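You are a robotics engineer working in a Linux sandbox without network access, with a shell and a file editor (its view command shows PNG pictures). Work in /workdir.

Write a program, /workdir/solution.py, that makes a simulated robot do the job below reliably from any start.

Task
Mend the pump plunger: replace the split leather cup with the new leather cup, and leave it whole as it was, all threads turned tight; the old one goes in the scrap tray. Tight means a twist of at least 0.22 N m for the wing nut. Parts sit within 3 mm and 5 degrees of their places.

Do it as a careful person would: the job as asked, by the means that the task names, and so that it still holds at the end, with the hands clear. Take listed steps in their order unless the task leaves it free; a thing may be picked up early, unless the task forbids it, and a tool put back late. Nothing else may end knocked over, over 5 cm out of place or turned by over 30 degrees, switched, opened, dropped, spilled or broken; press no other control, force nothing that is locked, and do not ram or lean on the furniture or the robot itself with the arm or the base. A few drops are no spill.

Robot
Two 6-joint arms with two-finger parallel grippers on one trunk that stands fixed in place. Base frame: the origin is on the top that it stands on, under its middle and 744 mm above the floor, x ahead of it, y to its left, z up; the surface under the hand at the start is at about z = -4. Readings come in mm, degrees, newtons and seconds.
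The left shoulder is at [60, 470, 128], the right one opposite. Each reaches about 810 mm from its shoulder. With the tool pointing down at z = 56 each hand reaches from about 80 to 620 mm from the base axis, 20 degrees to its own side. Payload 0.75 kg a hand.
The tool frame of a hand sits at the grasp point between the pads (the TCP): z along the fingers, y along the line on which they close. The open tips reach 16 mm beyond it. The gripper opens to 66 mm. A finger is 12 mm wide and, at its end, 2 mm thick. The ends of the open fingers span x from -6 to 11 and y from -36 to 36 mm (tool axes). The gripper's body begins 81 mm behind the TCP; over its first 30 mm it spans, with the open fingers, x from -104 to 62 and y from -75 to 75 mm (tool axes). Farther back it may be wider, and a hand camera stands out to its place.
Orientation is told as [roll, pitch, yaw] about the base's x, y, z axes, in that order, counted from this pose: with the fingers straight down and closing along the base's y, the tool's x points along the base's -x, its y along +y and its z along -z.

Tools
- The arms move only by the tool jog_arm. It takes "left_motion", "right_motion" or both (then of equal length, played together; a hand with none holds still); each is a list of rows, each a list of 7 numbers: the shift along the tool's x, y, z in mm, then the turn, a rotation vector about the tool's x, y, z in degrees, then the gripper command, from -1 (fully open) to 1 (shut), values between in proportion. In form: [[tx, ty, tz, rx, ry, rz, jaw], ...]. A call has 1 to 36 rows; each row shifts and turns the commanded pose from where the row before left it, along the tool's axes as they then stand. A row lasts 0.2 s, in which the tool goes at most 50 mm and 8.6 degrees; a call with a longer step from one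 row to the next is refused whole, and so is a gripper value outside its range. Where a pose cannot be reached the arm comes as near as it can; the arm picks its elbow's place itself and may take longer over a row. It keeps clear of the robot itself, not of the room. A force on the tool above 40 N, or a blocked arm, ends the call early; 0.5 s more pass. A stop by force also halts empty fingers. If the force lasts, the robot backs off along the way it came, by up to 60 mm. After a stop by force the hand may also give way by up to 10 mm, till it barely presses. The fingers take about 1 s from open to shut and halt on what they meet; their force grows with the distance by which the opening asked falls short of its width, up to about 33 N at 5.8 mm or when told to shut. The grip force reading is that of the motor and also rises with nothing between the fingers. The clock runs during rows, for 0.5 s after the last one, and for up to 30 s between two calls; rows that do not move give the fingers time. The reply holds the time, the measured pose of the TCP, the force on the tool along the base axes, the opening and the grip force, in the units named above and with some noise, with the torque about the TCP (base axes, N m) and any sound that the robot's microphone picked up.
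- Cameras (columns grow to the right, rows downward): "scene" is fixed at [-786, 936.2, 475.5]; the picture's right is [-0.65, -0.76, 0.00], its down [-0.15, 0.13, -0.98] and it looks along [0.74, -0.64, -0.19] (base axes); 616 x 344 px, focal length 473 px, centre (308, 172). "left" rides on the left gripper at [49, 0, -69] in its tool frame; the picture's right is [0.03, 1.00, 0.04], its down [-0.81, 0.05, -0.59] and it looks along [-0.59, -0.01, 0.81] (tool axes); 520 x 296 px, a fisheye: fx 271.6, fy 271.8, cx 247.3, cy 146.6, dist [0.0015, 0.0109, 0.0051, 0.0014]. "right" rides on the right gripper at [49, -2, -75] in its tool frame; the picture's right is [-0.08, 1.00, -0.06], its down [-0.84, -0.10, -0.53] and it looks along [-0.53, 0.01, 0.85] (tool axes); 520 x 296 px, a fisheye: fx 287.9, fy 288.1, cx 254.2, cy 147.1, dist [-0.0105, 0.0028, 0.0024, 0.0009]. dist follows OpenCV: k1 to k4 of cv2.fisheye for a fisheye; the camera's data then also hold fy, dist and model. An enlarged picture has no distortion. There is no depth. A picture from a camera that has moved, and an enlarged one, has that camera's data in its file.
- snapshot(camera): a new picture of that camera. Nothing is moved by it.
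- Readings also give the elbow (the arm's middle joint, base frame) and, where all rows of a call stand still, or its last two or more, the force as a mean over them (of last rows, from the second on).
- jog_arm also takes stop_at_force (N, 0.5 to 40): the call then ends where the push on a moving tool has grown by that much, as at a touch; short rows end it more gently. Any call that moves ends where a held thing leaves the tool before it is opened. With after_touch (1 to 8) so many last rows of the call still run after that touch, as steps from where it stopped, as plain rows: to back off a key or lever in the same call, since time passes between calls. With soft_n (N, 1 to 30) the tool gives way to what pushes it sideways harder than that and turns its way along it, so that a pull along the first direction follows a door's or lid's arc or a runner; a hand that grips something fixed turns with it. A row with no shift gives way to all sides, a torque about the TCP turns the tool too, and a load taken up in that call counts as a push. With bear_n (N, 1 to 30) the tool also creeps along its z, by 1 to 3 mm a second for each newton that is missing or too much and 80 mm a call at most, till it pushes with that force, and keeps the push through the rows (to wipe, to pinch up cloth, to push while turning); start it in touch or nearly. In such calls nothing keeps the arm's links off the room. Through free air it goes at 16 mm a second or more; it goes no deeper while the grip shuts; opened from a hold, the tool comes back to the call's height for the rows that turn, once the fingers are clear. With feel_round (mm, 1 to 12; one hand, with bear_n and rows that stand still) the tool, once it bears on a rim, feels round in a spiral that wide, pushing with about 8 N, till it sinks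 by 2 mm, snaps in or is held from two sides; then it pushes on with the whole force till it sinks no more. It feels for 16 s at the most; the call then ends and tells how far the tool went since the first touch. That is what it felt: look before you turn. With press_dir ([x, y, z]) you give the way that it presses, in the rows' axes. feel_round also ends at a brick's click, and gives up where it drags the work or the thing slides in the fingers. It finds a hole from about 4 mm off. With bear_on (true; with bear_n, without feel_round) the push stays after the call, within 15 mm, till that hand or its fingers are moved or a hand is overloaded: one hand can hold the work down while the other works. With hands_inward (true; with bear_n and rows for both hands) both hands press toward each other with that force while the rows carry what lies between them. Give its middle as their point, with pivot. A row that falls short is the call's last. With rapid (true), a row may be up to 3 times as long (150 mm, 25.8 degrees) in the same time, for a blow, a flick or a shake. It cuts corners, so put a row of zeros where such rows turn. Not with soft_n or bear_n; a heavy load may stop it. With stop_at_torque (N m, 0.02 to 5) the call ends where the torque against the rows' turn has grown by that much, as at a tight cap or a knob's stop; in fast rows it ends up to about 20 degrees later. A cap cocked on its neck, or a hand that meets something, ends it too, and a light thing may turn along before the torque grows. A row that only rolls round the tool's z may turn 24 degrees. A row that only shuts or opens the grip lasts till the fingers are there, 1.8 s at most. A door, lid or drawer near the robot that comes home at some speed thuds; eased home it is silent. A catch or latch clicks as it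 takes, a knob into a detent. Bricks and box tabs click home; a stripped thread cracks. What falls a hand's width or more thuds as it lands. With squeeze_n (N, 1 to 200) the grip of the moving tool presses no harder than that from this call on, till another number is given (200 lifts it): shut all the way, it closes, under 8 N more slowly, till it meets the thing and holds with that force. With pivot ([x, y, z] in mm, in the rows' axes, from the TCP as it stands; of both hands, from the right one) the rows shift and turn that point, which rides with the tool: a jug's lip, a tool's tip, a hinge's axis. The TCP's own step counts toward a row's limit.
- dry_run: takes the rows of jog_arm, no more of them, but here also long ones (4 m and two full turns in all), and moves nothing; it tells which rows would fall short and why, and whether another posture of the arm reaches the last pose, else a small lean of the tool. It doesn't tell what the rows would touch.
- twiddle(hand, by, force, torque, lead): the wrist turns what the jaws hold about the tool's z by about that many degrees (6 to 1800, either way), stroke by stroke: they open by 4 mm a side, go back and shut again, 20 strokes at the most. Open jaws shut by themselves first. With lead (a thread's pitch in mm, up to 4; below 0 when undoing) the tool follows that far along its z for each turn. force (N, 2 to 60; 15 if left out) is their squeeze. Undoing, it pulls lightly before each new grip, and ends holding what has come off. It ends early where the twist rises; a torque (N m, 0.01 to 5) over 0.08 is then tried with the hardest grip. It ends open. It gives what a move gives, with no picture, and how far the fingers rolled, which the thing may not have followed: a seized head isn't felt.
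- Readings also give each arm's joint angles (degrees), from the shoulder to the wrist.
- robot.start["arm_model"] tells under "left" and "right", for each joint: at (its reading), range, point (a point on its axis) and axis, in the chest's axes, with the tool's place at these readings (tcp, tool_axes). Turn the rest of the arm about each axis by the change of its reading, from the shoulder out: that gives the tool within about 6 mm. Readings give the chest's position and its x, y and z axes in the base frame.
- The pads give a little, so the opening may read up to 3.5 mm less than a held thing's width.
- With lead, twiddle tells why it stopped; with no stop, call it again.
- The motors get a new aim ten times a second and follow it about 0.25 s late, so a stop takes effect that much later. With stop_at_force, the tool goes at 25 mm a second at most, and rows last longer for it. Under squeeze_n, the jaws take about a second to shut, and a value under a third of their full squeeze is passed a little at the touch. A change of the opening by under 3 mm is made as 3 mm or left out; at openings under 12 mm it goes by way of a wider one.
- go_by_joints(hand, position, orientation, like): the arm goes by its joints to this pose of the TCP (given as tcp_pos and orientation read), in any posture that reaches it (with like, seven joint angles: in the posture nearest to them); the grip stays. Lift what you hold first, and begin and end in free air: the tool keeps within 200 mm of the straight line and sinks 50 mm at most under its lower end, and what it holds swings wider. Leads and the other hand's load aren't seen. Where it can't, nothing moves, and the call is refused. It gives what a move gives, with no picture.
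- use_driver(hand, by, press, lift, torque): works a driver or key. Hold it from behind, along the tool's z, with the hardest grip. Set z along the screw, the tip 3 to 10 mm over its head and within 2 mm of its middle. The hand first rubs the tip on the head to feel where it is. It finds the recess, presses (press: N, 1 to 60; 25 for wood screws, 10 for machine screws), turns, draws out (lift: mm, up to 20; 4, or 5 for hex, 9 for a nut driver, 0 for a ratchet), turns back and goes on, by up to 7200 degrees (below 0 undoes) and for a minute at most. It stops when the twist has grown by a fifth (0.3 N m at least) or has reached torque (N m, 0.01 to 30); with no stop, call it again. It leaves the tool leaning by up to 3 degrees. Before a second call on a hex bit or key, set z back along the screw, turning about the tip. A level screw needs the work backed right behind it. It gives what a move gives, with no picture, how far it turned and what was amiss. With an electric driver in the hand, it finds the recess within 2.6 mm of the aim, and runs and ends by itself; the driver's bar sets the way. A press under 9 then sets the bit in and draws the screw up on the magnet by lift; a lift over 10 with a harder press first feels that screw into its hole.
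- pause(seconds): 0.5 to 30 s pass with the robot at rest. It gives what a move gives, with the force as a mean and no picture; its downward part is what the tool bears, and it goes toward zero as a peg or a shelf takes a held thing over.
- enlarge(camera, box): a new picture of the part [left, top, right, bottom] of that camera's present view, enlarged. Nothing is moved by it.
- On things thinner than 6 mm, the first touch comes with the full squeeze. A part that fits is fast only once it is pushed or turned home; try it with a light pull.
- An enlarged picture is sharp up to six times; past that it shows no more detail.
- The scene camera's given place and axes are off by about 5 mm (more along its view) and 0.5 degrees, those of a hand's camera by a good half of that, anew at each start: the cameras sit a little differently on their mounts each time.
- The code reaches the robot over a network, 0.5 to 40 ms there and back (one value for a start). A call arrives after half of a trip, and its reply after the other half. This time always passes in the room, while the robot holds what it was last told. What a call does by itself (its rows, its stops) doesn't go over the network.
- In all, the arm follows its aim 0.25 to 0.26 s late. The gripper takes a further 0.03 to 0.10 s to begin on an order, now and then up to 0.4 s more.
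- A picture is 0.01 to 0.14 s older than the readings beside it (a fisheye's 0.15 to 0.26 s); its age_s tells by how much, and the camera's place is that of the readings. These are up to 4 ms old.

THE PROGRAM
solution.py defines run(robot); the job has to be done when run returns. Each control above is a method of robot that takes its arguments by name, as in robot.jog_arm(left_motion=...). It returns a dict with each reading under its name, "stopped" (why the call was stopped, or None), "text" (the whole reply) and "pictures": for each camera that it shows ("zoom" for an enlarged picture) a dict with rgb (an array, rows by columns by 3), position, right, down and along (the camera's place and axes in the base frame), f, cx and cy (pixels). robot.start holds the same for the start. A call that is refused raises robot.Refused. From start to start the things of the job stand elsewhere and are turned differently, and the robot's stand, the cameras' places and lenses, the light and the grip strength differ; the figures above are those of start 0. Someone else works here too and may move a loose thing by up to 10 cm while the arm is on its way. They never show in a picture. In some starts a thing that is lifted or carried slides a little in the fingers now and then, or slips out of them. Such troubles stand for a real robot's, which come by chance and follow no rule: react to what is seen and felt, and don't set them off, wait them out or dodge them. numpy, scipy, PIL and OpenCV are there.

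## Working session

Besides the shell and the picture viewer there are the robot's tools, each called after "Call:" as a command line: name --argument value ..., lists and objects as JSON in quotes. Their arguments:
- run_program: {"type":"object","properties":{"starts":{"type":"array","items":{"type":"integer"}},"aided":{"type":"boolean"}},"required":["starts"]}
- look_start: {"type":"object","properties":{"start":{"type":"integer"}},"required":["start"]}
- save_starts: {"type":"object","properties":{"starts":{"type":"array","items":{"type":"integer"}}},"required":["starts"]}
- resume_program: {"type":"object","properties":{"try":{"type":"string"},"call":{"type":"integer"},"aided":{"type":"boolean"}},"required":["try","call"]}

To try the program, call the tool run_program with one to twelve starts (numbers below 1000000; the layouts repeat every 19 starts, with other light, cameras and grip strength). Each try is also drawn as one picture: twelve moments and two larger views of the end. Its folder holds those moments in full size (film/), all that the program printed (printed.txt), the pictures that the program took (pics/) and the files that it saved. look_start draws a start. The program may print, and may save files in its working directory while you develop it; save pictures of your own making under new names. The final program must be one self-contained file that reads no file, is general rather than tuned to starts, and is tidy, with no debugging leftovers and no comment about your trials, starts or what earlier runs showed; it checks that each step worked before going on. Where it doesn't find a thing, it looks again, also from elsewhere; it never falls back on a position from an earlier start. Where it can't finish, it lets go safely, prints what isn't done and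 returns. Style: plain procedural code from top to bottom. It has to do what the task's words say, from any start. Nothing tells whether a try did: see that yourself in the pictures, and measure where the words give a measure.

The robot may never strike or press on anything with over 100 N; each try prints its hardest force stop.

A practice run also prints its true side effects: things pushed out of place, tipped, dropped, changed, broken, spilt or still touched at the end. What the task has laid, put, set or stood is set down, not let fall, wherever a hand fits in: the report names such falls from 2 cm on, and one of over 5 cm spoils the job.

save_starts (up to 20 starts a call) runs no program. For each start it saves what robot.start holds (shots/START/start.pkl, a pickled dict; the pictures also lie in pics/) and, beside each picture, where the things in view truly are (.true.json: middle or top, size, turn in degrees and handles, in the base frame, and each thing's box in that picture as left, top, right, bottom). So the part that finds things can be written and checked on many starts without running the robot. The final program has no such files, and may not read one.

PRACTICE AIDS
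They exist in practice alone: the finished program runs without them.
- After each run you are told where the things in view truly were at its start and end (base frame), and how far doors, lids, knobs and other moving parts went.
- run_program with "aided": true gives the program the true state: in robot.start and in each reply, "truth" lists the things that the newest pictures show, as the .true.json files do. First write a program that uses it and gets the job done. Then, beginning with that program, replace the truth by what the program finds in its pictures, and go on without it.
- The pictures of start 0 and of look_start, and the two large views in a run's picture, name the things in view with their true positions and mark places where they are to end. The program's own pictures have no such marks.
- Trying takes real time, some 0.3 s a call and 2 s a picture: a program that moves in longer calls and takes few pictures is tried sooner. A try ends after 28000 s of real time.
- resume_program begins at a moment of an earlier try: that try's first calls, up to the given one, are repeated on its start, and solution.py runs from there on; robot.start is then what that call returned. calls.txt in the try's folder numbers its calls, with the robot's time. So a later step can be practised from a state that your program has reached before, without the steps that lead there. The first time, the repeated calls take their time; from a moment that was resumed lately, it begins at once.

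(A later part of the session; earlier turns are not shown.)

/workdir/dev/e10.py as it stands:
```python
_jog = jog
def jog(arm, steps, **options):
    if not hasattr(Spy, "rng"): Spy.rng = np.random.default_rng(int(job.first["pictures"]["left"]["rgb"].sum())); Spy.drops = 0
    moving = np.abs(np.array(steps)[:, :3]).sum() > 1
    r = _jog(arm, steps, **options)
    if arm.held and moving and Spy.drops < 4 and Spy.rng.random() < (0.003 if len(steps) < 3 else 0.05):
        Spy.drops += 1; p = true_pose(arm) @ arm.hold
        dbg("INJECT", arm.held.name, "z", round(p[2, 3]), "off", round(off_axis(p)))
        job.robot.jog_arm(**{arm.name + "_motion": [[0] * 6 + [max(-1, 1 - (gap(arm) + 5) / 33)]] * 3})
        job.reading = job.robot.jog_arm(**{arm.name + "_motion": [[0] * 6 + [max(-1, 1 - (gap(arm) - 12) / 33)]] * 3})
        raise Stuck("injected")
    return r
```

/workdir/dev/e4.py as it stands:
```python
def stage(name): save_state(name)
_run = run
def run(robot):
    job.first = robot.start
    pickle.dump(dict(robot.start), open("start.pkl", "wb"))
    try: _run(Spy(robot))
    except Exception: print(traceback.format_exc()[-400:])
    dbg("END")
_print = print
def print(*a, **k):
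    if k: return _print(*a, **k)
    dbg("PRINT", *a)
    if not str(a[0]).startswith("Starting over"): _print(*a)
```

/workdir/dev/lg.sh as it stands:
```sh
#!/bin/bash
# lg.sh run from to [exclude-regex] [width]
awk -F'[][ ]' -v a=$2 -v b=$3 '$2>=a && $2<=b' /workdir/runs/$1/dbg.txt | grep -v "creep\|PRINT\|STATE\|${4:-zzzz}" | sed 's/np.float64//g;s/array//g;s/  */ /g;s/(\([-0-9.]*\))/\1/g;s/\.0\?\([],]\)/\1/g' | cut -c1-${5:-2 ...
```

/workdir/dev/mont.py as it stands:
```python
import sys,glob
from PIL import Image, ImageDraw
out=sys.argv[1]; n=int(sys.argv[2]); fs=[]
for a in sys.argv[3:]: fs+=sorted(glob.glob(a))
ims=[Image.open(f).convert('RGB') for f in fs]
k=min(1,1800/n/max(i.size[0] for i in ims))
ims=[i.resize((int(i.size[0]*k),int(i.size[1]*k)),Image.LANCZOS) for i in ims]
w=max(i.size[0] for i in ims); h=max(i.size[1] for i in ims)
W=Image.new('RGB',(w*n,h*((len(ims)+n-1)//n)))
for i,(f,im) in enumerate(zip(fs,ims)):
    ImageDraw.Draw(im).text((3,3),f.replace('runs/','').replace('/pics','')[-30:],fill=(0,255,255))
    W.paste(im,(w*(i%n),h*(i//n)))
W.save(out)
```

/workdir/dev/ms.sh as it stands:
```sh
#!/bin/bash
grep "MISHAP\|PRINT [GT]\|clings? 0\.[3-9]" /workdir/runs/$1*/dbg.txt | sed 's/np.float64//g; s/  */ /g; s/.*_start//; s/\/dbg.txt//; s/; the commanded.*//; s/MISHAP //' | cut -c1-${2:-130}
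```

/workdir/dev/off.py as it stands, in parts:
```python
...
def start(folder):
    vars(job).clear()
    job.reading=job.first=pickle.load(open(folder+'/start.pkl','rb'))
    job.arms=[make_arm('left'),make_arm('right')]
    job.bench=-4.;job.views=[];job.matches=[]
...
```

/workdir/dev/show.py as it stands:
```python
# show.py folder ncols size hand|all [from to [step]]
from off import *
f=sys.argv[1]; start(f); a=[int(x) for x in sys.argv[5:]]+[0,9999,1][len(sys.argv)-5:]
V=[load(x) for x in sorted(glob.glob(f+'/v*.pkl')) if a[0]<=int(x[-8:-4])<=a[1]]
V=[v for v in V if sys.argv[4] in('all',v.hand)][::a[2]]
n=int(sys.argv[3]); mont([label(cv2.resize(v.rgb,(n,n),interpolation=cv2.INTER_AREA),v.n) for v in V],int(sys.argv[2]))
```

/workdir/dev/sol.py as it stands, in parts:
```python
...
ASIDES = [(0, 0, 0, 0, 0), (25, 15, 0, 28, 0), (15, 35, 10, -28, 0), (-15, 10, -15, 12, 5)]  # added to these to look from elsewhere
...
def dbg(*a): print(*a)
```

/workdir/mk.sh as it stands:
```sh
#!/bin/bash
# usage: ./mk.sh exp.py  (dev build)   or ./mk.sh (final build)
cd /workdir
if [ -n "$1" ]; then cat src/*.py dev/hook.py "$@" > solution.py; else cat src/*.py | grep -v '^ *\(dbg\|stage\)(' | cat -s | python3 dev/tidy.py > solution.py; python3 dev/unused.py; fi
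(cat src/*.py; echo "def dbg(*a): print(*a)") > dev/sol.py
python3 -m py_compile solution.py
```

Call:
run_program --starts '[114,115,116,117,118,119,120,121,122,123]'

```text
start 114: the program ran to its end; ended at 1255 s after 1173 calls; force stops 0; side effects: none; picture: runs/042_start114/film.png
truly, at the start (base frame, mm): leather cup middle [121.0, 127.0, 4.0], turned -16.0 degrees; brass spacer middle [207.0, -36.0, 108.0], turned -91.0 degrees; leather cup middle [207.0, -36.0, 113.0], turned -91.0 degrees; brass follower middle [207.0, -36.0, 129.0], turned -91.0 degrees; steel collar middle [207.0, -36.0, 141.0], turned -91.0 degrees; wing nut middle [207.0, -36.0, 157.0], turned 32.0 degrees; split leather cup middle [207.0, -36.0, 91.0], turned -91.0 degrees; scrap top [156.0, -165.0, 0.0], turned -71.0 degrees; plunger leaflet middle [489.0, -58.0, 124.0], turned -82.0 degrees; scrap tray middle [156.0, -165.0, 8.0], turned -71.0 degrees
truly, at the end (base frame, mm): leather cup middle [207.0, -36.0, 91.0], turned -19.0 degrees; brass spacer middle [207.0, -35.0, 108.0], turned -91.0 degrees; leather cup middle [207.0, -36.0, 113.0], turned -91.0 degrees; brass follower middle [206.0, -36.0, 128.0], turned -92.0 degrees; steel collar middle [207.0, -36.0, 141.0], turned -91.0 degrees; wing nut middle [207.0, -36.0, 157.0], turned -22.0 degrees; split leather cup middle [156.0, -168.0, 8.0], turned -83.0 degrees; scrap top [156.0, -165.0, 0.0], turned -71.0 degrees; scrap tray middle [156.0, -165.0, 8.0], turned -71.0 degrees

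start 115: the program ran to its end; ended at 1300 s after 1182 calls; force stops 0; side effects: none; picture: runs/042_start115/film.png
truly, at the start (base frame, mm): leather cup middle [229.0, 146.0, 7.0], turned -176.0 degrees; leather cup middle [222.0, -11.0, 114.0], turned -86.0 degrees; brass follower middle [222.0, -11.0, 129.0], turned -86.0 degrees; steel collar middle [222.0, -11.0, 141.0], turned -86.0 degrees; wing nut middle [222.0, -11.0, 158.0], turned -70.0 degrees; split leather cup middle [222.0, -11.0, 92.0], turned -86.0 degrees; scrap top [128.0, -164.0, 3.0], turned -95.0 degrees; plunger leaflet middle [463.0, 5.0, 132.0], turned -80.0 degrees; scrap tray middle [128.0, -164.0, 11.0], turned -95.0 degrees
truly, at the end (base frame, mm): leather cup middle [222.0, -11.0, 92.0], turned -135.0 degrees; leather cup middle [222.0, -11.0, 114.0], turned -85.0 degrees; brass follower middle [223.0, -11.0, 129.0], turned -86.0 degrees; steel collar middle [222.0, -12.0, 141.0], turned -86.0 degrees; wing nut middle [222.0, -11.0, 157.0], turned -84.0 degrees; split leather cup middle [131.0, -164.0, 11.0], turned -82.0 degrees; scrap top [128.0, -164.0, 3.0], turned -95.0 degrees; scrap tray middle [128.0, -164.0, 11.0], turned -95.0 degrees

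start 116: the program ran to its end; ended at 1102 s after 941 calls; force stops 0; side effects: none; picture: runs/042_start116/film.png
truly, at the start (base frame, mm): leather cup middle [273.0, 59.0, 88.0], turned -90.0 degrees; brass spacer middle [273.0, 59.0, 105.0], turned -90.0 degrees; leather cup middle [244.0, 164.0, -1.0], turned 86.0 degrees; brass follower middle [273.0, 59.0, 127.0], turned -90.0 degrees; steel collar middle [273.0, 59.0, 139.0], turned -90.0 degrees; wing nut middle [273.0, 59.0, 156.0], turned -90.0 degrees; split leather cup middle [273.0, 59.0, 110.0], turned -90.0 degrees; scrap top [338.0, -215.0, -5.0], turned -83.0 degrees; scrap tray middle [338.0, -215.0, 3.0], turned -83.0 degrees; plunger leaflet middle [531.0, 182.0, 116.0], turned -73.0 degrees
truly, at the end (base frame, mm): leather cup middle [273.0, 59.0, 88.0], turned -90.0 degrees; brass spacer middle [273.0, 59.0, 105.0], turned -90.0 degrees; leather cup middle [273.0, 59.0, 110.0], turned -65.0 degrees; brass follower middle [273.0, 59.0, 126.0], turned -164.0 degrees; steel collar middle [272.0, 59.0, 139.0], turned -92.0 degrees; wing nut middle [273.0, 59.0, 155.0], turned -1.0 degrees; split leather cup middle [336.0, -215.0, 3.0], turned 18.0 degrees; scrap top [338.0, -215.0, -5.0], turned -83.0 degrees; scrap tray middle [338.0, -215.0, 3.0], turned -83.0 degrees; plunger leaflet middle [531.0, 182.0, 116.0], turned -73.0 degrees
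Starting over: the follower is not where it was

start 117: the program ran to its end; ended at 963 s after 826 calls; force stops 0; side effects: none; picture: runs/042_start117/film.png
truly, at the start (base frame, mm): leather cup middle [155.0, -121.0, 94.0], turned 97.0 degrees; leather cup middle [293.0, -157.0, 1.0], turned -160.0 degrees; brass follower middle [155.0, -121.0, 135.0], turned 97.0 degrees; steel collar middle [155.0, -121.0, 148.0], turned 97.0 degrees; wing nut middle [155.0, -121.0, 165.0], turned 97.0 degrees; split leather cup middle [155.0, -121.0, 118.0], turned 97.0 degrees; scrap top [257.0, 117.0, -4.0], turned 104.0 degrees
truly, at the end (base frame, mm): leather cup middle [155.0, -121.0, 94.0], turned 97.0 degrees; leather cup middle [155.0, -121.0, 118.0], turned -114.0 degrees; brass follower middle [155.0, -121.0, 135.0], turned 97.0 degrees; steel collar middle [155.0, -121.0, 148.0], turned 98.0 degrees; wing nut middle [155.0, -121.0, 165.0], turned 106.0 degrees; split leather cup middle [254.0, 119.0, 5.0], turned -39.0 degrees; scrap top [257.0, 117.0, -4.0], turned 104.0 degrees; scrap tray middle [257.0, 117.0, 6.0], turned 104.0 degrees

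start 118: the program ran to its end; ended at 1387 s after 1247 calls; force stops 0; side effects: none; picture: runs/042_start118/film.png
truly, at the start (base frame, mm): leather cup middle [263.0, 216.0, 7.0], turned 112.0 degrees; leather cup middle [306.0, 42.0, 116.0], turned -95.0 degrees; brass follower middle [306.0, 42.0, 131.0], turned -95.0 degrees; steel collar middle [306.0, 42.0, 144.0], turned -95.0 degrees; wing nut middle [306.0, 42.0, 160.0], turned -95.0 degrees; split leather cup middle [306.0, 42.0, 94.0], turned -95.0 degrees; scrap top [253.0, -218.0, 3.0], turned -91.0 degrees; scrap tray middle [253.0, -218.0, 11.0], turned -91.0 degrees; plunger leaflet middle [574.0, 82.0, 129.0], turned -83.0 degrees
truly, at the end (base frame, mm): leather cup middle [306.0, 42.0, 94.0], turned 127.0 degrees; leather cup middle [305.0, 42.0, 116.0], turned -96.0 degrees; brass follower middle [305.0, 42.0, 131.0], turned -94.0 degrees; steel collar middle [306.0, 42.0, 144.0], turned -90.0 degrees; wing nut middle [306.0, 42.0, 160.0], turned 101.0 degrees; split leather cup middle [253.0, -217.0, 11.0], turned -140.0 degrees; scrap top [253.0, -218.0, 3.0], turned -91.0 degrees; scrap tray middle [253.0, -218.0, 11.0], turned -91.0 degrees
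Starting over: stopped in row 5 (left hand): the held thing left the tool; the commanded pose is now the measured one

start 119: the program ran to its end; ended at 1025 s after 889 calls; force stops 0; side effects: none; picture: runs/042_start119/film.png
truly, at the start (base frame, mm): leather cup middle [139.0, -55.0, 92.0], turned 84.0 degrees; brass spacer middle [139.0, -55.0, 109.0], turned 84.0 degrees; leather cup middle [259.0, -151.0, 4.0], turned -12.0 degrees; brass follower middle [139.0, -55.0, 130.0], turned 84.0 degrees; steel collar middle [139.0, -55.0, 143.0], turned 84.0 degrees; wing nut middle [139.0, -55.0, 159.0], turned 84.0 degrees; split leather cup middle [139.0, -55.0, 114.0], turned 84.0 degrees; scrap top [291.0, 93.0, 0.0], turned 63.0 degrees
truly, at the end (base frame, mm): leather cup middle [139.0, -55.0, 92.0], turned 84.0 degrees; brass spacer middle [139.0, -55.0, 109.0], turned 84.0 degrees; leather cup middle [139.0, -56.0, 114.0], turned 7.0 degrees; brass follower middle [139.0, -55.0, 130.0], turned 82.0 degrees; steel collar middle [139.0, -55.0, 143.0], turned 82.0 degrees; wing nut middle [139.0, -55.0, 159.0], turned -82.0 degrees; split leather cup middle [289.0, 95.0, 8.0], turned -85.0 degrees; scrap top [290.0, 93.0, 0.0], turned 63.0 degrees; scrap tray middle [290.0, 93.0, 8.0], turned 63.0 degrees

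start 120: the program ran to its end; ended at 1058 s after 938 calls; force stops 0; side effects: none; picture: runs/042_start120/film.png
truly, at the start (base frame, mm): leather cup middle [167.0, -2.0, 88.0], turned 85.0 degrees; brass spacer middle [167.0, -2.0, 105.0], turned 85.0 degrees; leather cup middle [215.0, -165.0, 3.0], turned 67.0 degrees; brass follower middle [167.0, -2.0, 125.0], turned 85.0 degrees; steel collar middle [167.0, -2.0, 137.0], turned 85.0 degrees; wing nut middle [167.0, -2.0, 156.0], turned 176.0 degrees; split leather cup middle [167.0, -2.0, 110.0], turned 85.0 degrees; scrap top [160.0, 170.0, -1.0], turned 62.0 degrees; scrap tray middle [160.0, 170.0, 8.0], turned 62.0 degrees
truly, at the end (base frame, mm): leather cup middle [167.0, -2.0, 88.0], turned 85.0 degrees; brass spacer middle [167.0, -2.0, 105.0], turned 84.0 degrees; leather cup middle [167.0, -3.0, 110.0], turned 115.0 degrees; brass follower middle [168.0, -2.0, 125.0], turned 84.0 degrees; steel collar middle [167.0, -3.0, 137.0], turned 83.0 degrees; wing nut middle [167.0, -2.0, 153.0], turned -173.0 degrees; split leather cup middle [163.0, 172.0, 7.0], turned 53.0 degrees; scrap top [166.0, 171.0, -1.0], turned 62.0 degrees; scrap tray middle [166.0, 171.0, 8.0], turned 62.0 degrees

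start 121: the program ran to its end; ended at 1031 s after 887 calls; force stops 0; side effects: none; picture: runs/042_start121/film.png
truly, at the start (base frame, mm): leather cup middle [295.0, 11.0, 92.0], turned -88.0 degrees; leather cup middle [356.0, 128.0, 5.0], turned -139.0 degrees; brass follower middle [295.0, 11.0, 129.0], turned -88.0 degrees; steel collar middle [295.0, 11.0, 141.0], turned -88.0 degrees; wing nut middle [295.0, 11.0, 159.0], turned -53.0 degrees; split leather cup middle [295.0, 11.0, 113.0], turned -88.0 degrees; scrap top [250.0, -158.0, 2.0], turned -89.0 degrees; scrap tray middle [250.0, -158.0, 11.0], turned -89.0 degrees; plunger leaflet middle [575.0, 47.0, 123.0], turned -84.0 degrees
truly, at the end (base frame, mm): leather cup middle [295.0, 11.0, 92.0], turned -88.0 degrees; leather cup middle [294.0, 12.0, 113.0], turned 127.0 degrees; brass follower middle [294.0, 11.0, 129.0], turned -91.0 degrees; steel collar middle [294.0, 11.0, 141.0], turned -74.0 degrees; wing nut middle [295.0, 11.0, 156.0], turned -18.0 degrees; split leather cup middle [250.0, -158.0, 10.0], turned -116.0 degrees; scrap top [250.0, -158.0, 2.0], turned -89.0 degrees; scrap tray middle [250.0, -158.0, 11.0], turned -89.0 degrees

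start 122: the program ran to its end; ended at 1905 s after 1632 calls; force stops 0; side effects: none; picture: runs/042_start122/film.png
truly, at the start (base frame, mm): leather cup middle [286.0, 231.0, 2.0], turned -9.0 degrees; leather cup middle [276.0, 25.0, 105.0], turned -88.0 degrees; brass follower middle [276.0, 25.0, 120.0], turned -88.0 degrees; steel collar middle [276.0, 25.0, 132.0], turned -88.0 degrees; wing nut middle [276.0, 25.0, 147.0], turned 128.0 degrees; split leather cup middle [276.0, 25.0, 84.0], turned -88.0 degrees; scrap top [253.0, -235.0, -1.0], turned -106.0 degrees; scrap tray middle [253.0, -235.0, 9.0], turned -106.0 degrees; plunger leaflet middle [556.0, 55.0, 127.0], turned -80.0 degrees
truly, at the end (base frame, mm): leather cup middle [276.0, 26.0, 84.0], turned -26.0 degrees; leather cup middle [276.0, 25.0, 105.0], turned -154.0 degrees; brass follower middle [276.0, 25.0, 120.0], turned -94.0 degrees; steel collar middle [276.0, 25.0, 131.0], turned -94.0 degrees; wing nut middle [276.0, 25.0, 146.0], turned -49.0 degrees; split leather cup middle [257.0, -236.0, 7.0], turned -60.0 degrees; scrap top [256.0, -237.0, -1.0], turned -107.0 degrees; scrap tray middle [256.0, -237.0, 9.0], turned -107.0 degrees
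Starting over: the collar does not sit in the fingers as it should
Starting over: stopped in row 9 (left hand): the held thing left the tool; the commanded pose is now the measured one
Starting over: stopped in row 5 (left hand): the held thing left the tool; the commanded pose is now the measured one

start 123: the program ran to its end; ended at 983 s after 846 calls; force stops 0; side effects: none; picture: runs/042_start123/film.png
truly, at the start (base frame, mm): leather cup middle [218.0, 75.0, 86.0], turned -89.0 degrees; leather cup middle [244.0, 192.0, -2.0], turned 93.0 degrees; brass follower middle [218.0, 75.0, 124.0], turned -89.0 degrees; steel collar middle [218.0, 75.0, 137.0], turned -89.0 degrees; wing nut middle [218.0, 75.0, 153.0], turned -11.0 degrees; split leather cup middle [218.0, 75.0, 108.0], turned -89.0 degrees; scrap top [158.0, -166.0, -6.0], turned -54.0 degrees; plunger leaflet middle [509.0, 213.0, 129.0], turned -98.0 degrees
truly, at the end (base frame, mm): leather cup middle [218.0, 74.0, 86.0], turned -89.0 degrees; brass spacer middle [218.0, 74.0, 103.0], turned -89.0 degrees; leather cup middle [218.0, 75.0, 108.0], turned -35.0 degrees; brass follower middle [218.0, 75.0, 124.0], turned -89.0 degrees; steel collar middle [217.0, 75.0, 137.0], turned -91.0 degrees; wing nut middle [218.0, 75.0, 153.0], turned -143.0 degrees; split leather cup middle [159.0, -169.0, 2.0], turned -156.0 degrees; scrap top [160.0, -167.0, -6.0], turned -54.0 degrees; plunger leaflet middle [509.0, 213.0, 129.0], turned -98.0 degrees; scrap tray middle [160.0, -167.0, 2.0], turned -54.0 degrees
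```

View /workdir/runs/042_start122/film.png

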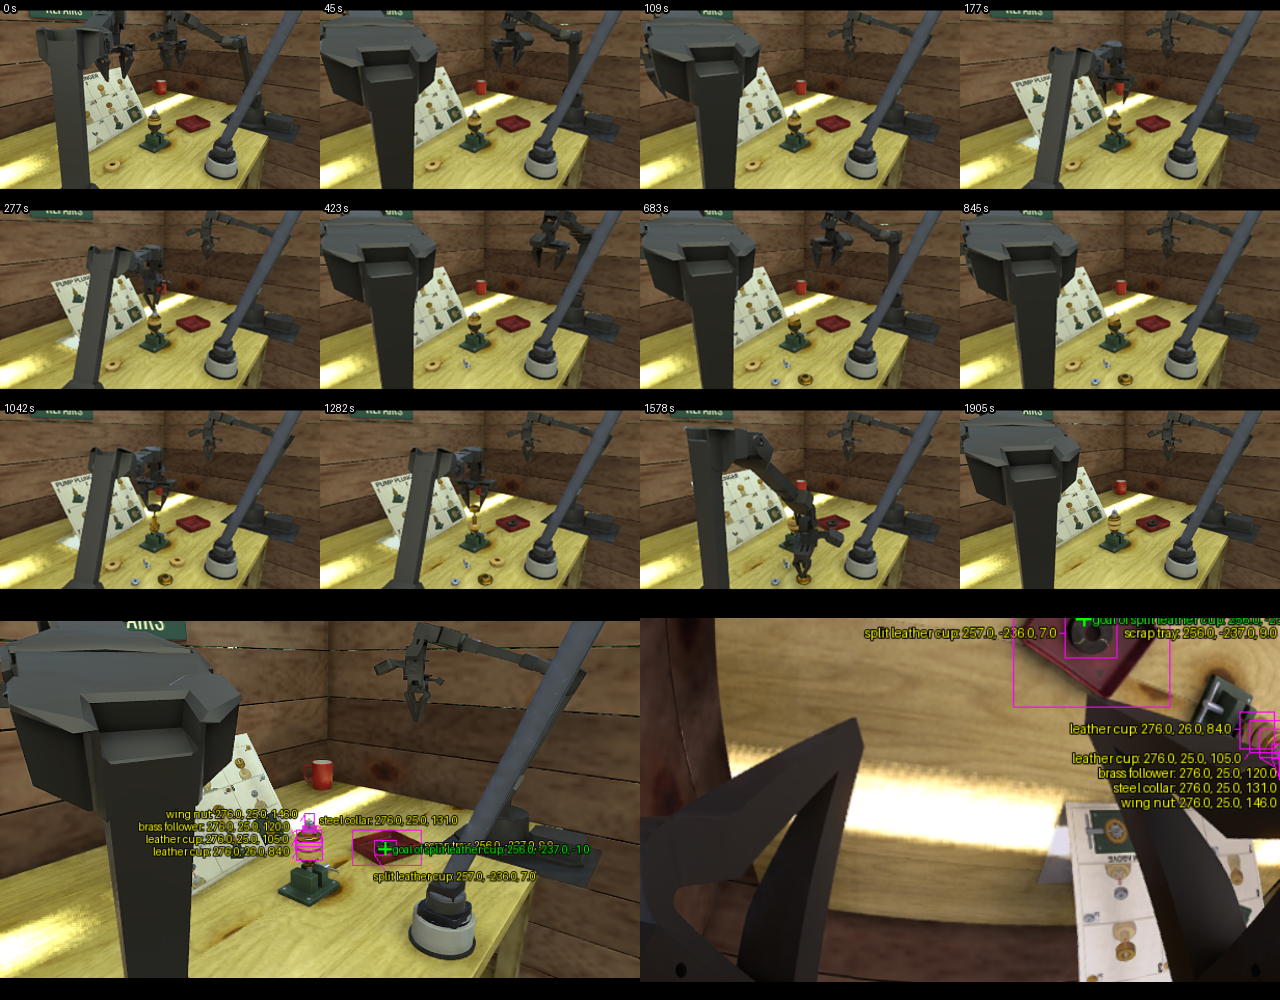

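```bash
cd /workdir && cp solution.py bak/solution_042.py; ls runs/042_start122 | head; grep -il "crack" runs/04*/calls.txt runs/0[34]*/moves.txt | head; du -sh runs; df -h . | tail -1; tail -12 runs/042_start122/calls.txt | cut -c1-200
```

```text
calls.txt
film
film.png
pics
printed.txt
solution.py
20G	runs
/dev/vda        252G   22G   61G  26% /
1621 1890.3 s jog_arm
1622 1891.2 s jog_arm
1623 1892.2 s jog_arm
1624 1892.9 s jog_arm
1625 1893.6 s jog_arm
1626 1894.4 s jog_arm
1627 1895.1 s jog_arm
1628 1895.9 s jog_arm
1629 1897.4 s jog_arm
1630 1902.5 s jog_arm
1631 1903.9 s jog_arm
1632 1904.8 s jog_arm
```

```bash
cd /workdir && ls runs | head -12 | tr '\n' ' '; ls runs/001*/pics | head -30 | tr '\n' ' '; ls pics | tr '\n' ' ' | cut -c1-600
```

```text
002_start7 003_start1 004_start1 004_start10 004_start9 005_start10 005_start9 006_start1 007_start1 008_start10 009_start0 009_start11 m1.png m2.png m3.png m4.png m5.png m6.png m7.png ls: cannot access 'runs/001*/pics': No such file or directory
```

```bash
cd /workdir && ls runs/002_start7/pics/*.png | xargs -n1 basename | tr '\n' ' '; python3 dev/mont.py pics/m8.png 4 $(ls runs/002_start7/pics/*zoom*.png | head -8)
```

```text
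000_left.png 000_right.png 000_scene.png 001_zoom.png 002_zoom.png 003_zoom.png 004_zoom.png 005_zoom.png 006_zoom.png 007_zoom.png 008_zoom.png 
```

View /workdir/pics/m8.png

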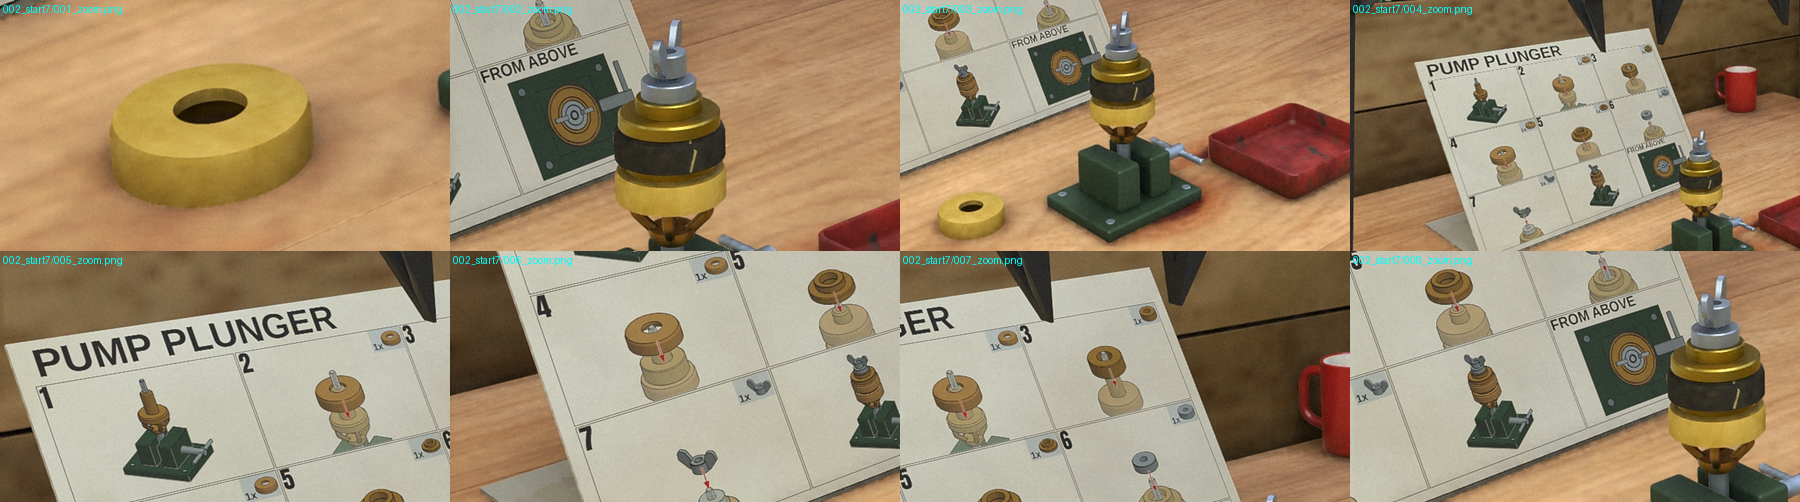

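```bash
cd /workdir && cat > dev/e11.py <<'E'
_run2 = run
def run(robot):
    k = 1 + int(robot.start["pictures"]["right"]["rgb"].sum()) % 3
    ASIDES[:] = ASIDES[k:] + ASIDES[:k]
    dbg("ASIDE", k)
    _run2(robot)
E
sed -i 's/def stage(name): save_state(name)/def stage(name): save_state(name) if name.startswith(("mishap", "survey")) else None/' dev/e4.py
rm -rf runs/01[3-9]_* runs/02[2-9]_*; ./mk.sh dev/e4.py dev/e10.py dev/e11.py
```

```text
(no output)
```

Call:
run_program --starts '[124,125,126,127,128,129,130,131,132,133,134,137]' --aided true

```text
start 124: the program ran to its end; ended at 1895 s after 1680 calls; force stops 0; side effects: none; picture: runs/043_start124/film.png
truly, at the start (base frame, mm): leather cup middle [270.0, 193.0, 0.0], turned 141.0 degrees; brass spacer middle [180.0, 42.0, 99.0], turned -83.0 degrees; leather cup middle [180.0, 42.0, 103.0], turned -83.0 degrees; brass follower middle [180.0, 42.0, 118.0], turned -83.0 degrees; steel collar middle [180.0, 42.0, 130.0], turned -83.0 degrees; wing nut middle [180.0, 42.0, 146.0], turned 46.0 degrees; split leather cup middle [180.0, 42.0, 83.0], turned -83.0 degrees; scrap top [96.0, -214.0, -4.0], turned -118.0 degrees; plunger leaflet middle [443.0, 103.0, 122.0], turned -86.0 degrees; scrap tray middle [96.0, -214.0, 5.0], turned -118.0 degrees
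truly, at the end (base frame, mm): leather cup middle [180.0, 42.0, 83.0], turned 117.0 degrees; brass spacer middle [179.0, 42.0, 99.0], turned 25.0 degrees; leather cup middle [180.0, 42.0, 103.0], turned -83.0 degrees; brass follower middle [179.0, 42.0, 118.0], turned -83.0 degrees; steel collar middle [179.0, 42.0, 130.0], turned -180.0 degrees; wing nut middle [180.0, 42.0, 145.0], turned 110.0 degrees; split leather cup middle [96.0, -215.0, 4.0], turned 125.0 degrees; scrap top [96.0, -214.0, -4.0], turned -118.0 degrees; scrap tray middle [96.0, -214.0, 5.0], turned -118.0 degrees; plunger leaflet middle [443.0, 103.0, 122.0], turned -86.0 degrees

start 125: the program ran to its end; ended at 1870 s after 1654 calls; force stops 0; side effects: none; picture: runs/043_start125/film.png
truly, at the start (base frame, mm): leather cup middle [183.0, 56.0, 3.0], turned 49.0 degrees; brass spacer middle [265.0, 163.0, 115.0], turned -84.0 degrees; leather cup middle [265.0, 163.0, 120.0], turned -84.0 degrees; brass follower middle [265.0, 163.0, 137.0], turned -84.0 degrees; steel collar middle [265.0, 163.0, 150.0], turned -84.0 degrees; wing nut middle [265.0, 163.0, 169.0], turned -77.0 degrees; split leather cup middle [265.0, 163.0, 97.0], turned -84.0 degrees; scrap top [313.0, -134.0, -2.0], turned -60.0 degrees; plunger leaflet middle [554.0, 250.0, 134.0], turned -99.0 degrees
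truly, at the end (base frame, mm): leather cup middle [265.0, 163.0, 97.0], turned 69.0 degrees; brass spacer middle [265.0, 162.0, 115.0], turned -57.0 degrees; leather cup middle [266.0, 162.0, 120.0], turned -81.0 degrees; brass follower middle [265.0, 162.0, 137.0], turned -86.0 degrees; steel collar middle [265.0, 162.0, 150.0], turned -85.0 degrees; wing nut middle [265.0, 163.0, 167.0], turned 98.0 degrees; split leather cup middle [314.0, -135.0, 7.0], turned -129.0 degrees; scrap top [313.0, -134.0, -2.0], turned -60.0 degrees; plunger leaflet middle [554.0, 250.0, 134.0], turned -99.0 degrees; scrap tray middle [313.0, -134.0, 7.0], turned -60.0 degrees

start 126: the program ran to its end; ended at 2048 s after 1383 calls; force stops 0; side effects: none; picture: runs/043_start126/film.png
truly, at the start (base frame, mm): leather cup middle [261.0, 8.0, 97.0], turned -95.0 degrees; leather cup middle [304.0, 105.0, 5.0], turned 139.0 degrees; brass follower middle [261.0, 8.0, 137.0], turned -95.0 degrees; steel collar middle [261.0, 8.0, 150.0], turned -95.0 degrees; wing nut middle [261.0, 8.0, 169.0], turned 100.0 degrees; split leather cup middle [261.0, 8.0, 120.0], turned -95.0 degrees; scrap top [158.0, -144.0, 0.0], turned -112.0 degrees; scrap tray middle [158.0, -144.0, 8.0], turned -112.0 degrees; plunger leaflet middle [533.0, 78.0, 133.0], turned -91.0 degrees
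truly, at the end (base frame, mm): leather cup middle [261.0, 8.0, 97.0], turned -95.0 degrees; brass spacer middle [261.0, 8.0, 115.0], turned -95.0 degrees; leather cup middle [304.0, 105.0, 5.0], turned 139.0 degrees; brass follower middle [261.0, 8.0, 137.0], turned -95.0 degrees; steel collar middle [261.0, 8.0, 150.0], turned -95.0 degrees; wing nut middle [265.0, 6.0, 178.0], turned -93.0 degrees; split leather cup middle [261.0, 8.0, 120.0], turned -95.0 degrees; scrap top [158.0, -144.0, 0.0], turned -112.0 degrees; scrap tray middle [158.0, -144.0, 8.0], turned -112.0 degrees
Giving up: the wing nut does not get to the bench. Not done: put the split cup in the scrap tray; build up the plunger with the new cup; turn the wing nut tight.

start 127: the program ran to its end; ended at 1624 s after 1318 calls; force stops 0; side effects: none; picture: runs/043_start127/film.png
truly, at the start (base frame, mm): leather cup middle [120.0, 89.0, 85.0], turned -93.0 degrees; leather cup middle [18.0, 181.0, 4.0], turned -17.0 degrees; brass follower middle [120.0, 89.0, 121.0], turned -93.0 degrees; steel collar middle [120.0, 89.0, 132.0], turned -93.0 degrees; wing nut middle [120.0, 89.0, 147.0], turned -93.0 degrees; split leather cup middle [120.0, 89.0, 106.0], turned -93.0 degrees; scrap top [164.0, -215.0, 0.0], turned -104.0 degrees; plunger leaflet middle [320.0, 88.0, 121.0], turned -82.0 degrees; shed mug middle [540.0, -540.0, 48.0], turned 11.0 degrees; scrap tray middle [164.0, -215.0, 8.0], turned -104.0 degrees
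truly, at the end (base frame, mm): leather cup middle [120.0, 88.0, 85.0], turned -92.0 degrees; brass spacer middle [120.0, 88.0, 101.0], turned -92.0 degrees; leather cup middle [120.0, 89.0, 106.0], turned -23.0 degrees; brass follower middle [120.0, 89.0, 121.0], turned -93.0 degrees; steel collar middle [120.0, 89.0, 132.0], turned -93.0 degrees; wing nut middle [120.0, 89.0, 147.0], turned 50.0 degrees; split leather cup middle [166.0, -217.0, 7.0], turned -151.0 degrees; scrap top [164.0, -215.0, 0.0], turned -104.0 degrees; scrap tray middle [164.0, -215.0, 8.0], turned -104.0 degrees; plunger leaflet middle [320.0, 88.0, 121.0], turned -82.0 degrees; shed mug middle [540.0, -540.0, 48.0], turned 11.0 degrees

start 128: the program ran to its end; ended at 1490 s after 1232 calls; force stops 0; side effects: none; picture: runs/043_start128/film.png
truly, at the start (base frame, mm): leather cup middle [261.0, 42.0, 85.0], turned -90.0 degrees; leather cup middle [311.0, 125.0, 3.0], turned -17.0 degrees; brass follower middle [261.0, 42.0, 120.0], turned -90.0 degrees; steel collar middle [261.0, 42.0, 132.0], turned -90.0 degrees; wing nut middle [261.0, 42.0, 148.0], turned -12.0 degrees; split leather cup middle [261.0, 42.0, 105.0], turned -90.0 degrees; scrap top [127.0, -130.0, -1.0], turned -118.0 degrees; plunger leaflet middle [502.0, -79.0, 127.0], turned -87.0 degrees; scrap tray middle [127.0, -130.0, 7.0], turned -118.0 degrees
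truly, at the end (base frame, mm): leather cup middle [261.0, 42.0, 85.0], turned -90.0 degrees; leather cup middle [261.0, 41.0, 105.0], turned -51.0 degrees; brass follower middle [260.0, 42.0, 120.0], turned -93.0 degrees; steel collar middle [261.0, 41.0, 132.0], turned -92.0 degrees; wing nut middle [261.0, 42.0, 147.0], turned -78.0 degrees; split leather cup middle [129.0, -131.0, 6.0], turned 21.0 degrees; scrap top [127.0, -130.0, -1.0], turned -118.0 degrees; scrap tray middle [127.0, -130.0, 7.0], turned -118.0 degrees

start 129: the program ran to its end; ended at 2620 s after 1966 calls; force stops 0; side effects: pl nut was dropped, not set down; picture: runs/043_start129/film.png
truly, at the start (base frame, mm): leather cup middle [108.0, -71.0, 93.0], turned 89.0 degrees; brass spacer middle [108.0, -71.0, 110.0], turned 89.0 degrees; leather cup middle [9.0, -146.0, 4.0], turned 107.0 degrees; brass follower middle [108.0, -71.0, 131.0], turned 89.0 degrees; steel collar middle [108.0, -71.0, 144.0], turned 89.0 degrees; wing nut middle [108.0, -71.0, 160.0], turned 89.0 degrees; split leather cup middle [108.0, -71.0, 115.0], turned 89.0 degrees; scrap top [193.0, 135.0, 1.0], turned 100.0 degrees
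truly, at the end (base frame, mm): leather cup middle [108.0, -72.0, 93.0], turned 88.0 degrees; brass spacer middle [108.0, -71.0, 110.0], turned 80.0 degrees; leather cup middle [108.0, -72.0, 115.0], turned -37.0 degrees; brass follower middle [108.0, -72.0, 131.0], turned 77.0 degrees; steel collar middle [108.0, -71.0, 144.0], turned -31.0 degrees; wing nut middle [140.0, -152.0, 8.0], turned -3.0 degrees; split leather cup middle [192.0, 138.0, 9.0], turned 65.0 degrees; scrap top [193.0, 135.0, 1.0], turned 100.0 degrees; scrap tray middle [193.0, 135.0, 9.0], turned 100.0 degrees
Giving up: the wing nut does not get to the rod. Not done: turn the wing nut tight.

start 130: the program ran to its end; ended at 1938 s after 1655 calls; force stops 0; side effects: none; picture: runs/043_start130/film.png
truly, at the start (base frame, mm): leather cup middle [142.0, 113.0, 3.0], turned -90.0 degrees; leather cup middle [244.0, 147.0, 107.0], turned -91.0 degrees; brass follower middle [244.0, 147.0, 122.0], turned -91.0 degrees; steel collar middle [244.0, 147.0, 134.0], turned -91.0 degrees; wing nut middle [244.0, 147.0, 151.0], turned -14.0 degrees; split leather cup middle [244.0, 147.0, 86.0], turned -91.0 degrees; scrap top [211.0, -141.0, -1.0], turned -80.0 degrees; plunger leaflet middle [505.0, 12.0, 132.0], turned -103.0 degrees
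truly, at the end (base frame, mm): leather cup middle [243.0, 147.0, 86.0], turned 29.0 degrees; brass spacer middle [243.0, 147.0, 102.0], turned -91.0 degrees; leather cup middle [244.0, 147.0, 107.0], turned -90.0 degrees; brass follower middle [243.0, 147.0, 122.0], turned -91.0 degrees; steel collar middle [243.0, 147.0, 134.0], turned 60.0 degrees; wing nut middle [244.0, 147.0, 149.0], turned -146.0 degrees; split leather cup middle [208.0, -143.0, 7.0], turned -120.0 degrees; scrap top [211.0, -141.0, -1.0], turned -80.0 degrees; scrap tray middle [211.0, -141.0, 7.0], turned -80.0 degrees

start 131: the program ran to its end; ended at 1649 s after 1354 calls; force stops 0; side effects: none; picture: runs/043_start131/film.png
truly, at the start (base frame, mm): leather cup middle [246.0, 51.0, 93.0], turned -86.0 degrees; brass spacer middle [246.0, 51.0, 111.0], turned -86.0 degrees; leather cup middle [170.0, 154.0, 5.0], turned 145.0 degrees; brass follower middle [246.0, 51.0, 132.0], turned -86.0 degrees; steel collar middle [246.0, 51.0, 144.0], turned -86.0 degrees; wing nut middle [246.0, 51.0, 161.0], turned -158.0 degrees; split leather cup middle [246.0, 51.0, 116.0], turned -86.0 degrees; scrap top [302.0, -110.0, 1.0], turned -111.0 degrees; plunger leaflet middle [491.0, -23.0, 127.0], turned -87.0 degrees
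truly, at the end (base frame, mm): leather cup middle [246.0, 51.0, 93.0], turned -86.0 degrees; brass spacer middle [246.0, 51.0, 110.0], turned -86.0 degrees; leather cup middle [246.0, 51.0, 115.0], turned 170.0 degrees; brass follower middle [246.0, 52.0, 132.0], turned -84.0 degrees; steel collar middle [247.0, 52.0, 144.0], turned -92.0 degrees; wing nut middle [246.0, 51.0, 160.0], turned 62.0 degrees; split leather cup middle [298.0, -112.0, 9.0], turned -111.0 degrees; scrap top [302.0, -110.0, 1.0], turned -111.0 degrees; scrap tray middle [302.0, -110.0, 9.0], turned -111.0 degrees

start 132: the program ran to its end; ended at 2382 s after 1868 calls; force stops 0; side effects: none; picture: runs/043_start132/film.png
truly, at the start (base frame, mm): leather cup middle [317.0, 176.0, 8.0], turned 84.0 degrees; brass spacer middle [266.0, 39.0, 119.0], turned -88.0 degrees; leather cup middle [266.0, 39.0, 124.0], turned -88.0 degrees; brass follower middle [266.0, 39.0, 141.0], turned -88.0 degrees; steel collar middle [266.0, 39.0, 155.0], turned -88.0 degrees; wing nut middle [266.0, 39.0, 172.0], turned -88.0 degrees; split leather cup middle [266.0, 39.0, 101.0], turned -88.0 degrees; scrap top [141.0, -131.0, 3.0], turned -114.0 degrees; scrap tray middle [141.0, -131.0, 12.0], turned -114.0 degrees; plunger leaflet middle [538.0, -25.0, 138.0], turned -94.0 degrees
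truly, at the end (base frame, mm): leather cup middle [338.0, 200.0, 8.0], turned 0.0 degrees; brass spacer middle [116.0, 78.0, 9.0], turned 19.0 degrees; leather cup middle [242.0, 262.0, 8.0], turned 6.0 degrees; brass follower middle [131.0, 164.0, 8.0], turned -159.0 degrees; steel collar middle [159.0, 248.0, 4.0], turned -84.0 degrees; wing nut middle [215.0, 177.0, 11.0], turned 59.0 degrees; split leather cup middle [141.0, -131.0, 12.0], turned 36.0 degrees; scrap top [141.0, -131.0, 3.0], turned -114.0 degrees; scrap tray middle [141.0, -131.0, 12.0], turned -114.0 degrees
Giving up: the new cup does not get to the rod. Not done: build up the plunger with the new cup; turn the wing nut tight.

start 133: the program ran to its end; ended at 2949 s after 2291 calls; force stops 11, the hardest at 51 N; side effects: pl spacer was dropped, not set down; picture: runs/043_start133/film.png
truly, at the start (base frame, mm): leather cup middle [121.0, 128.0, 4.0], turned -16.0 degrees; leather cup middle [207.0, -36.0, 113.0], turned -91.0 degrees; brass follower middle [207.0, -36.0, 129.0], turned -91.0 degrees; steel collar middle [207.0, -36.0, 141.0], turned -91.0 degrees; wing nut middle [207.0, -36.0, 157.0], turned 32.0 degrees; split leather cup middle [207.0, -36.0, 91.0], turned -91.0 degrees; scrap top [156.0, -165.0, 0.0], turned -71.0 degrees; plunger leaflet middle [489.0, -58.0, 124.0], turned -82.0 degrees; scrap tray middle [156.0, -165.0, 8.0], turned -71.0 degrees
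truly, at the end (base frame, mm): leather cup middle [207.0, -36.0, 91.0], turned -15.0 degrees; brass spacer middle [240.0, -132.0, 5.0], turned -89.0 degrees; leather cup middle [211.0, -303.0, 4.0], turned -117.0 degrees; brass follower middle [43.0, -225.0, 4.0], turned -117.0 degrees; steel collar middle [282.0, -162.0, 1.0], turned -124.0 degrees; wing nut middle [113.0, -300.0, 8.0], turned -16.0 degrees; split leather cup middle [158.0, -164.0, 8.0], turned 126.0 degrees; scrap top [156.0, -165.0, 0.0], turned -71.0 degrees; scrap tray middle [156.0, -165.0, 8.0], turned -71.0 degrees
Giving up: the spacer does not get to the rod. Not done: build up the plunger with the new cup; turn the wing nut tight.

start 134: the program ran to its end; ended at 2416 s after 2131 calls; force stops 0; side effects: none; picture: runs/043_start134/film.png
truly, at the start (base frame, mm): leather cup middle [229.0, 146.0, 7.0], turned -176.0 degrees; brass spacer middle [222.0, -11.0, 109.0], turned -86.0 degrees; leather cup middle [222.0, -11.0, 114.0], turned -86.0 degrees; brass follower middle [222.0, -11.0, 129.0], turned -86.0 degrees; steel collar middle [222.0, -11.0, 141.0], turned -86.0 degrees; wing nut middle [222.0, -11.0, 158.0], turned -70.0 degrees; split leather cup middle [222.0, -11.0, 92.0], turned -86.0 degrees; scrap top [128.0, -164.0, 3.0], turned -95.0 degrees; plunger leaflet middle [463.0, 5.0, 132.0], turned -80.0 degrees; scrap tray middle [128.0, -164.0, 11.0], turned -95.0 degrees
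truly, at the end (base frame, mm): leather cup middle [222.0, -11.0, 92.0], turned -143.0 degrees; brass spacer middle [222.0, -11.0, 109.0], turned -80.0 degrees; leather cup middle [222.0, -11.0, 114.0], turned -86.0 degrees; brass follower middle [222.0, -10.0, 129.0], turned -11.0 degrees; steel collar middle [222.0, -11.0, 141.0], turned -86.0 degrees; wing nut middle [222.0, -11.0, 157.0], turned -95.0 degrees; split leather cup middle [129.0, -165.0, 11.0], turned 135.0 degrees; scrap top [128.0, -164.0, 3.0], turned -95.0 degrees; scrap tray middle [128.0, -164.0, 11.0], turned -95.0 degrees

start 137: the program ran to its end; ended at 2008 s after 1579 calls; force stops 0; side effects: none; picture: runs/043_start137/film.png
truly, at the start (base frame, mm): leather cup middle [263.0, 216.0, 7.0], turned 112.0 degrees; leather cup middle [306.0, 42.0, 116.0], turned -95.0 degrees; brass follower middle [306.0, 42.0, 131.0], turned -95.0 degrees; steel collar middle [306.0, 42.0, 144.0], turned -95.0 degrees; wing nut middle [306.0, 42.0, 160.0], turned -95.0 degrees; split leather cup middle [306.0, 42.0, 94.0], turned -95.0 degrees; scrap top [253.0, -218.0, 3.0], turned -91.0 degrees; scrap tray middle [253.0, -218.0, 11.0], turned -91.0 degrees; plunger leaflet middle [574.0, 82.0, 129.0], turned -83.0 degrees
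truly, at the end (base frame, mm): leather cup middle [263.0, 218.0, 7.0], turned 111.0 degrees; brass spacer middle [253.0, 303.0, 8.0], turned -136.0 degrees; leather cup middle [353.0, 190.0, 7.0], turned -80.0 degrees; brass follower middle [115.0, 189.0, 7.0], turned -34.0 degrees; steel collar middle [184.0, 248.0, 3.0], turned -91.0 degrees; wing nut middle [198.0, 150.0, 10.0], turned 0.0 degrees; split leather cup middle [254.0, -218.0, 11.0], turned -137.0 degrees; scrap top [253.0, -218.0, 3.0], turned -91.0 degrees; scrap tray middle [253.0, -218.0, 11.0], turned -91.0 degrees
Giving up: the new cup does not get to the rod. Not done: build up the plunger with the new cup; turn the wing nut tight.
```

```bash
cd /workdir; for s in 126 129 132 133 137; do echo "== $s $(grep -o 'ASIDE.*' runs/043_start$s/dbg.txt)"; grep "MISHAP\|INJECT\|Looking" runs/043_start$s/dbg.txt | sed 's/; the commanded.*//; s/MISHAP //' | grep -v injected | cut -c1-100 | awk '{k=$0; sub(/^[^]]*\]/,"",k); if(k!=p) print; p=k}' | tail -7; done
```

```text
== 126 ASIDE 1
[227 308] wing nut bench the wing nut is not on its stud
[332 467] wing nut bench the wing nut is not to be seen on its stud
== 129 ASIDE 3
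[361 445] INJECT follower z 205 off 0
[772 884] collar rod the collar is not where it was
[931 1060] INJECT wing nut z 210 off 4
[1032 1206] wing nut rod the fingers do not get down to the wing nut
== 132 ASIDE 1
[370 450] INJECT upper cup z 212 off 1
[661 766] INJECT lower cup z 50 off 308
[856 1025] INJECT new cup z 210 off 144
[961 1160] new cup rod the new cup does not sit in the fingers as it should
[981 1181] new cup rod the new cup does not stand where it was set down
[1193 1448] new cup rod the new cup is nowhere to be seen
== 133 ASIDE 2
[1693 2122] spacer rod stopped in row 2 (right hand): the force on the tool passed its limit at 45 N
[1792 2258] spacer rod stopped in row 2 (right hand): the force on the tool passed its limit at 50 N
[1893 2398] spacer rod stopped in row 3 (right hand): the force on the tool passed its limit at 42 N
[1991 2533] spacer rod stopped in row 3 (right hand): the force on the tool passed its limit at 51 N
[2086 2666] spacer rod stopped in row 3 (right hand): the force on the tool passed its limit at 40 N
[2185 2801] spacer rod stopped in row 2 (right hand): the force on the tool passed its limit at 40 N
[2285 2939] spacer rod stopped in row 3 (right hand): the force on the tool passed its limit at 41 N
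== 137 ASIDE 3
[626 724] INJECT new cup z 67 off 181
[711 820] new cup rod the new cup is nowhere to be seen
[1057 1298] new cup rod the new cup is not where it was
[1142 1397] new cup rod the new cup is nowhere to be seen
[1405 1764] new cup rod the new cup is not where it was
[1487 1863] new cup rod the new cup is nowhere to be seen
[1575 2000] new cup rod the new cup is not where it was
```

```bash
cd /workdir && dev/lg.sh 043_start126 195 440 zzz 170; python3 dev/show.py runs/043_start126 5 330 all 205 227
```

```text
[195 275] nut [ 0.03 0.15 -0. ] [0.5 0.11 8.14] -5.8 0.68 in tool [ 0.46 -0.52 31.84]
[202 280] nut [-0.15 -0.6 -0.34] [0.43 0.15 8.17] 178.9 0.71 in tool [ 0.37 0.45 22.57]
[205 286] turned -179.2 True 44.8 [-0.24, -0.31, 0.01]
[206 286] nut [-0.07 -0.18 0.17] [-0.53 0.05 8.97] -2.2 0.69 in tool [ 1.12 -0.04 19.27]
[216 293] tilted [-0.29 0.15 -0.14] 0.71 0.71
[216 293] pull 0.2 [ 0.31 -0.14 -0.07]
[219 297] nut [0.59 0.09 0.51] [0.55 0.13 9.32] -6.4 0.7 in tool [-0.62 -2.42 24.27]
[223 304] turned -179.6 True 44.8 [0.29, 0.13, -0.04]
[224 304] nut [ 0.25 -0.59 -0.17] [ 0.57 -0.64 12.54] 171.4 0.2 in tool [ 0.9 -0.32 25.55]
[227 308] nut [ 0.25 0.27 -0.37] [ 0.29 -1.4 2.54] 175.3 0.26 in tool [-1.37 0.58 34.08]
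[227 308] MISHAP wing nut bench the wing nut is not on its stud
[277 376] changed [(-12, 4, 0.09), (-21, 478, 0.07), (520, 75, 0.05), (560, 326, 0.04), (525, -92, 0.04), (284, -44, 0.04)]
[324 423] look_for wing nut [(([-1, -2, 1]), 50, 0.2), (([-27, 468, 1]), 89, 0.27), (([511, 60, 30]), 113, 0.19), (([557, 334, 16]), 77, 0.18), (([271, 7, 175]), 8, 0.59)
[332 467] nut [-0.08 -0.04 -0.51] [1.25 0.46 7.62] 13.1 0.14 in tool [-0.86 1.65 49.4 ]
[332 467] MISHAP wing nut bench the wing nut is not to be seen on its stud
[383 536] changed [(-16, 4, 0.09), (288, 478, 0.06), (502, 60, 0.06), (-30, 447, 0.05), (560, 326, 0.05), (-22, 478, 0.05)]
[428 580] look_for wing nut [(([-9, 17, 8]), 59, 0.25), (([289, 463, 1]), 53, 0.23), (([519, 59, 19]), 89, 0.16), (([271, 7, 175]), 8, 0.66)]
[433 620] nut [ 0.27 -0.29 -0.48] [-0.61 -1.53 8.76] 5.8 0.15 in tool [-1.73 -0.44 46.21]
[433 620] MISHAP wing nut bench the wing nut is not to be seen on its stud
```

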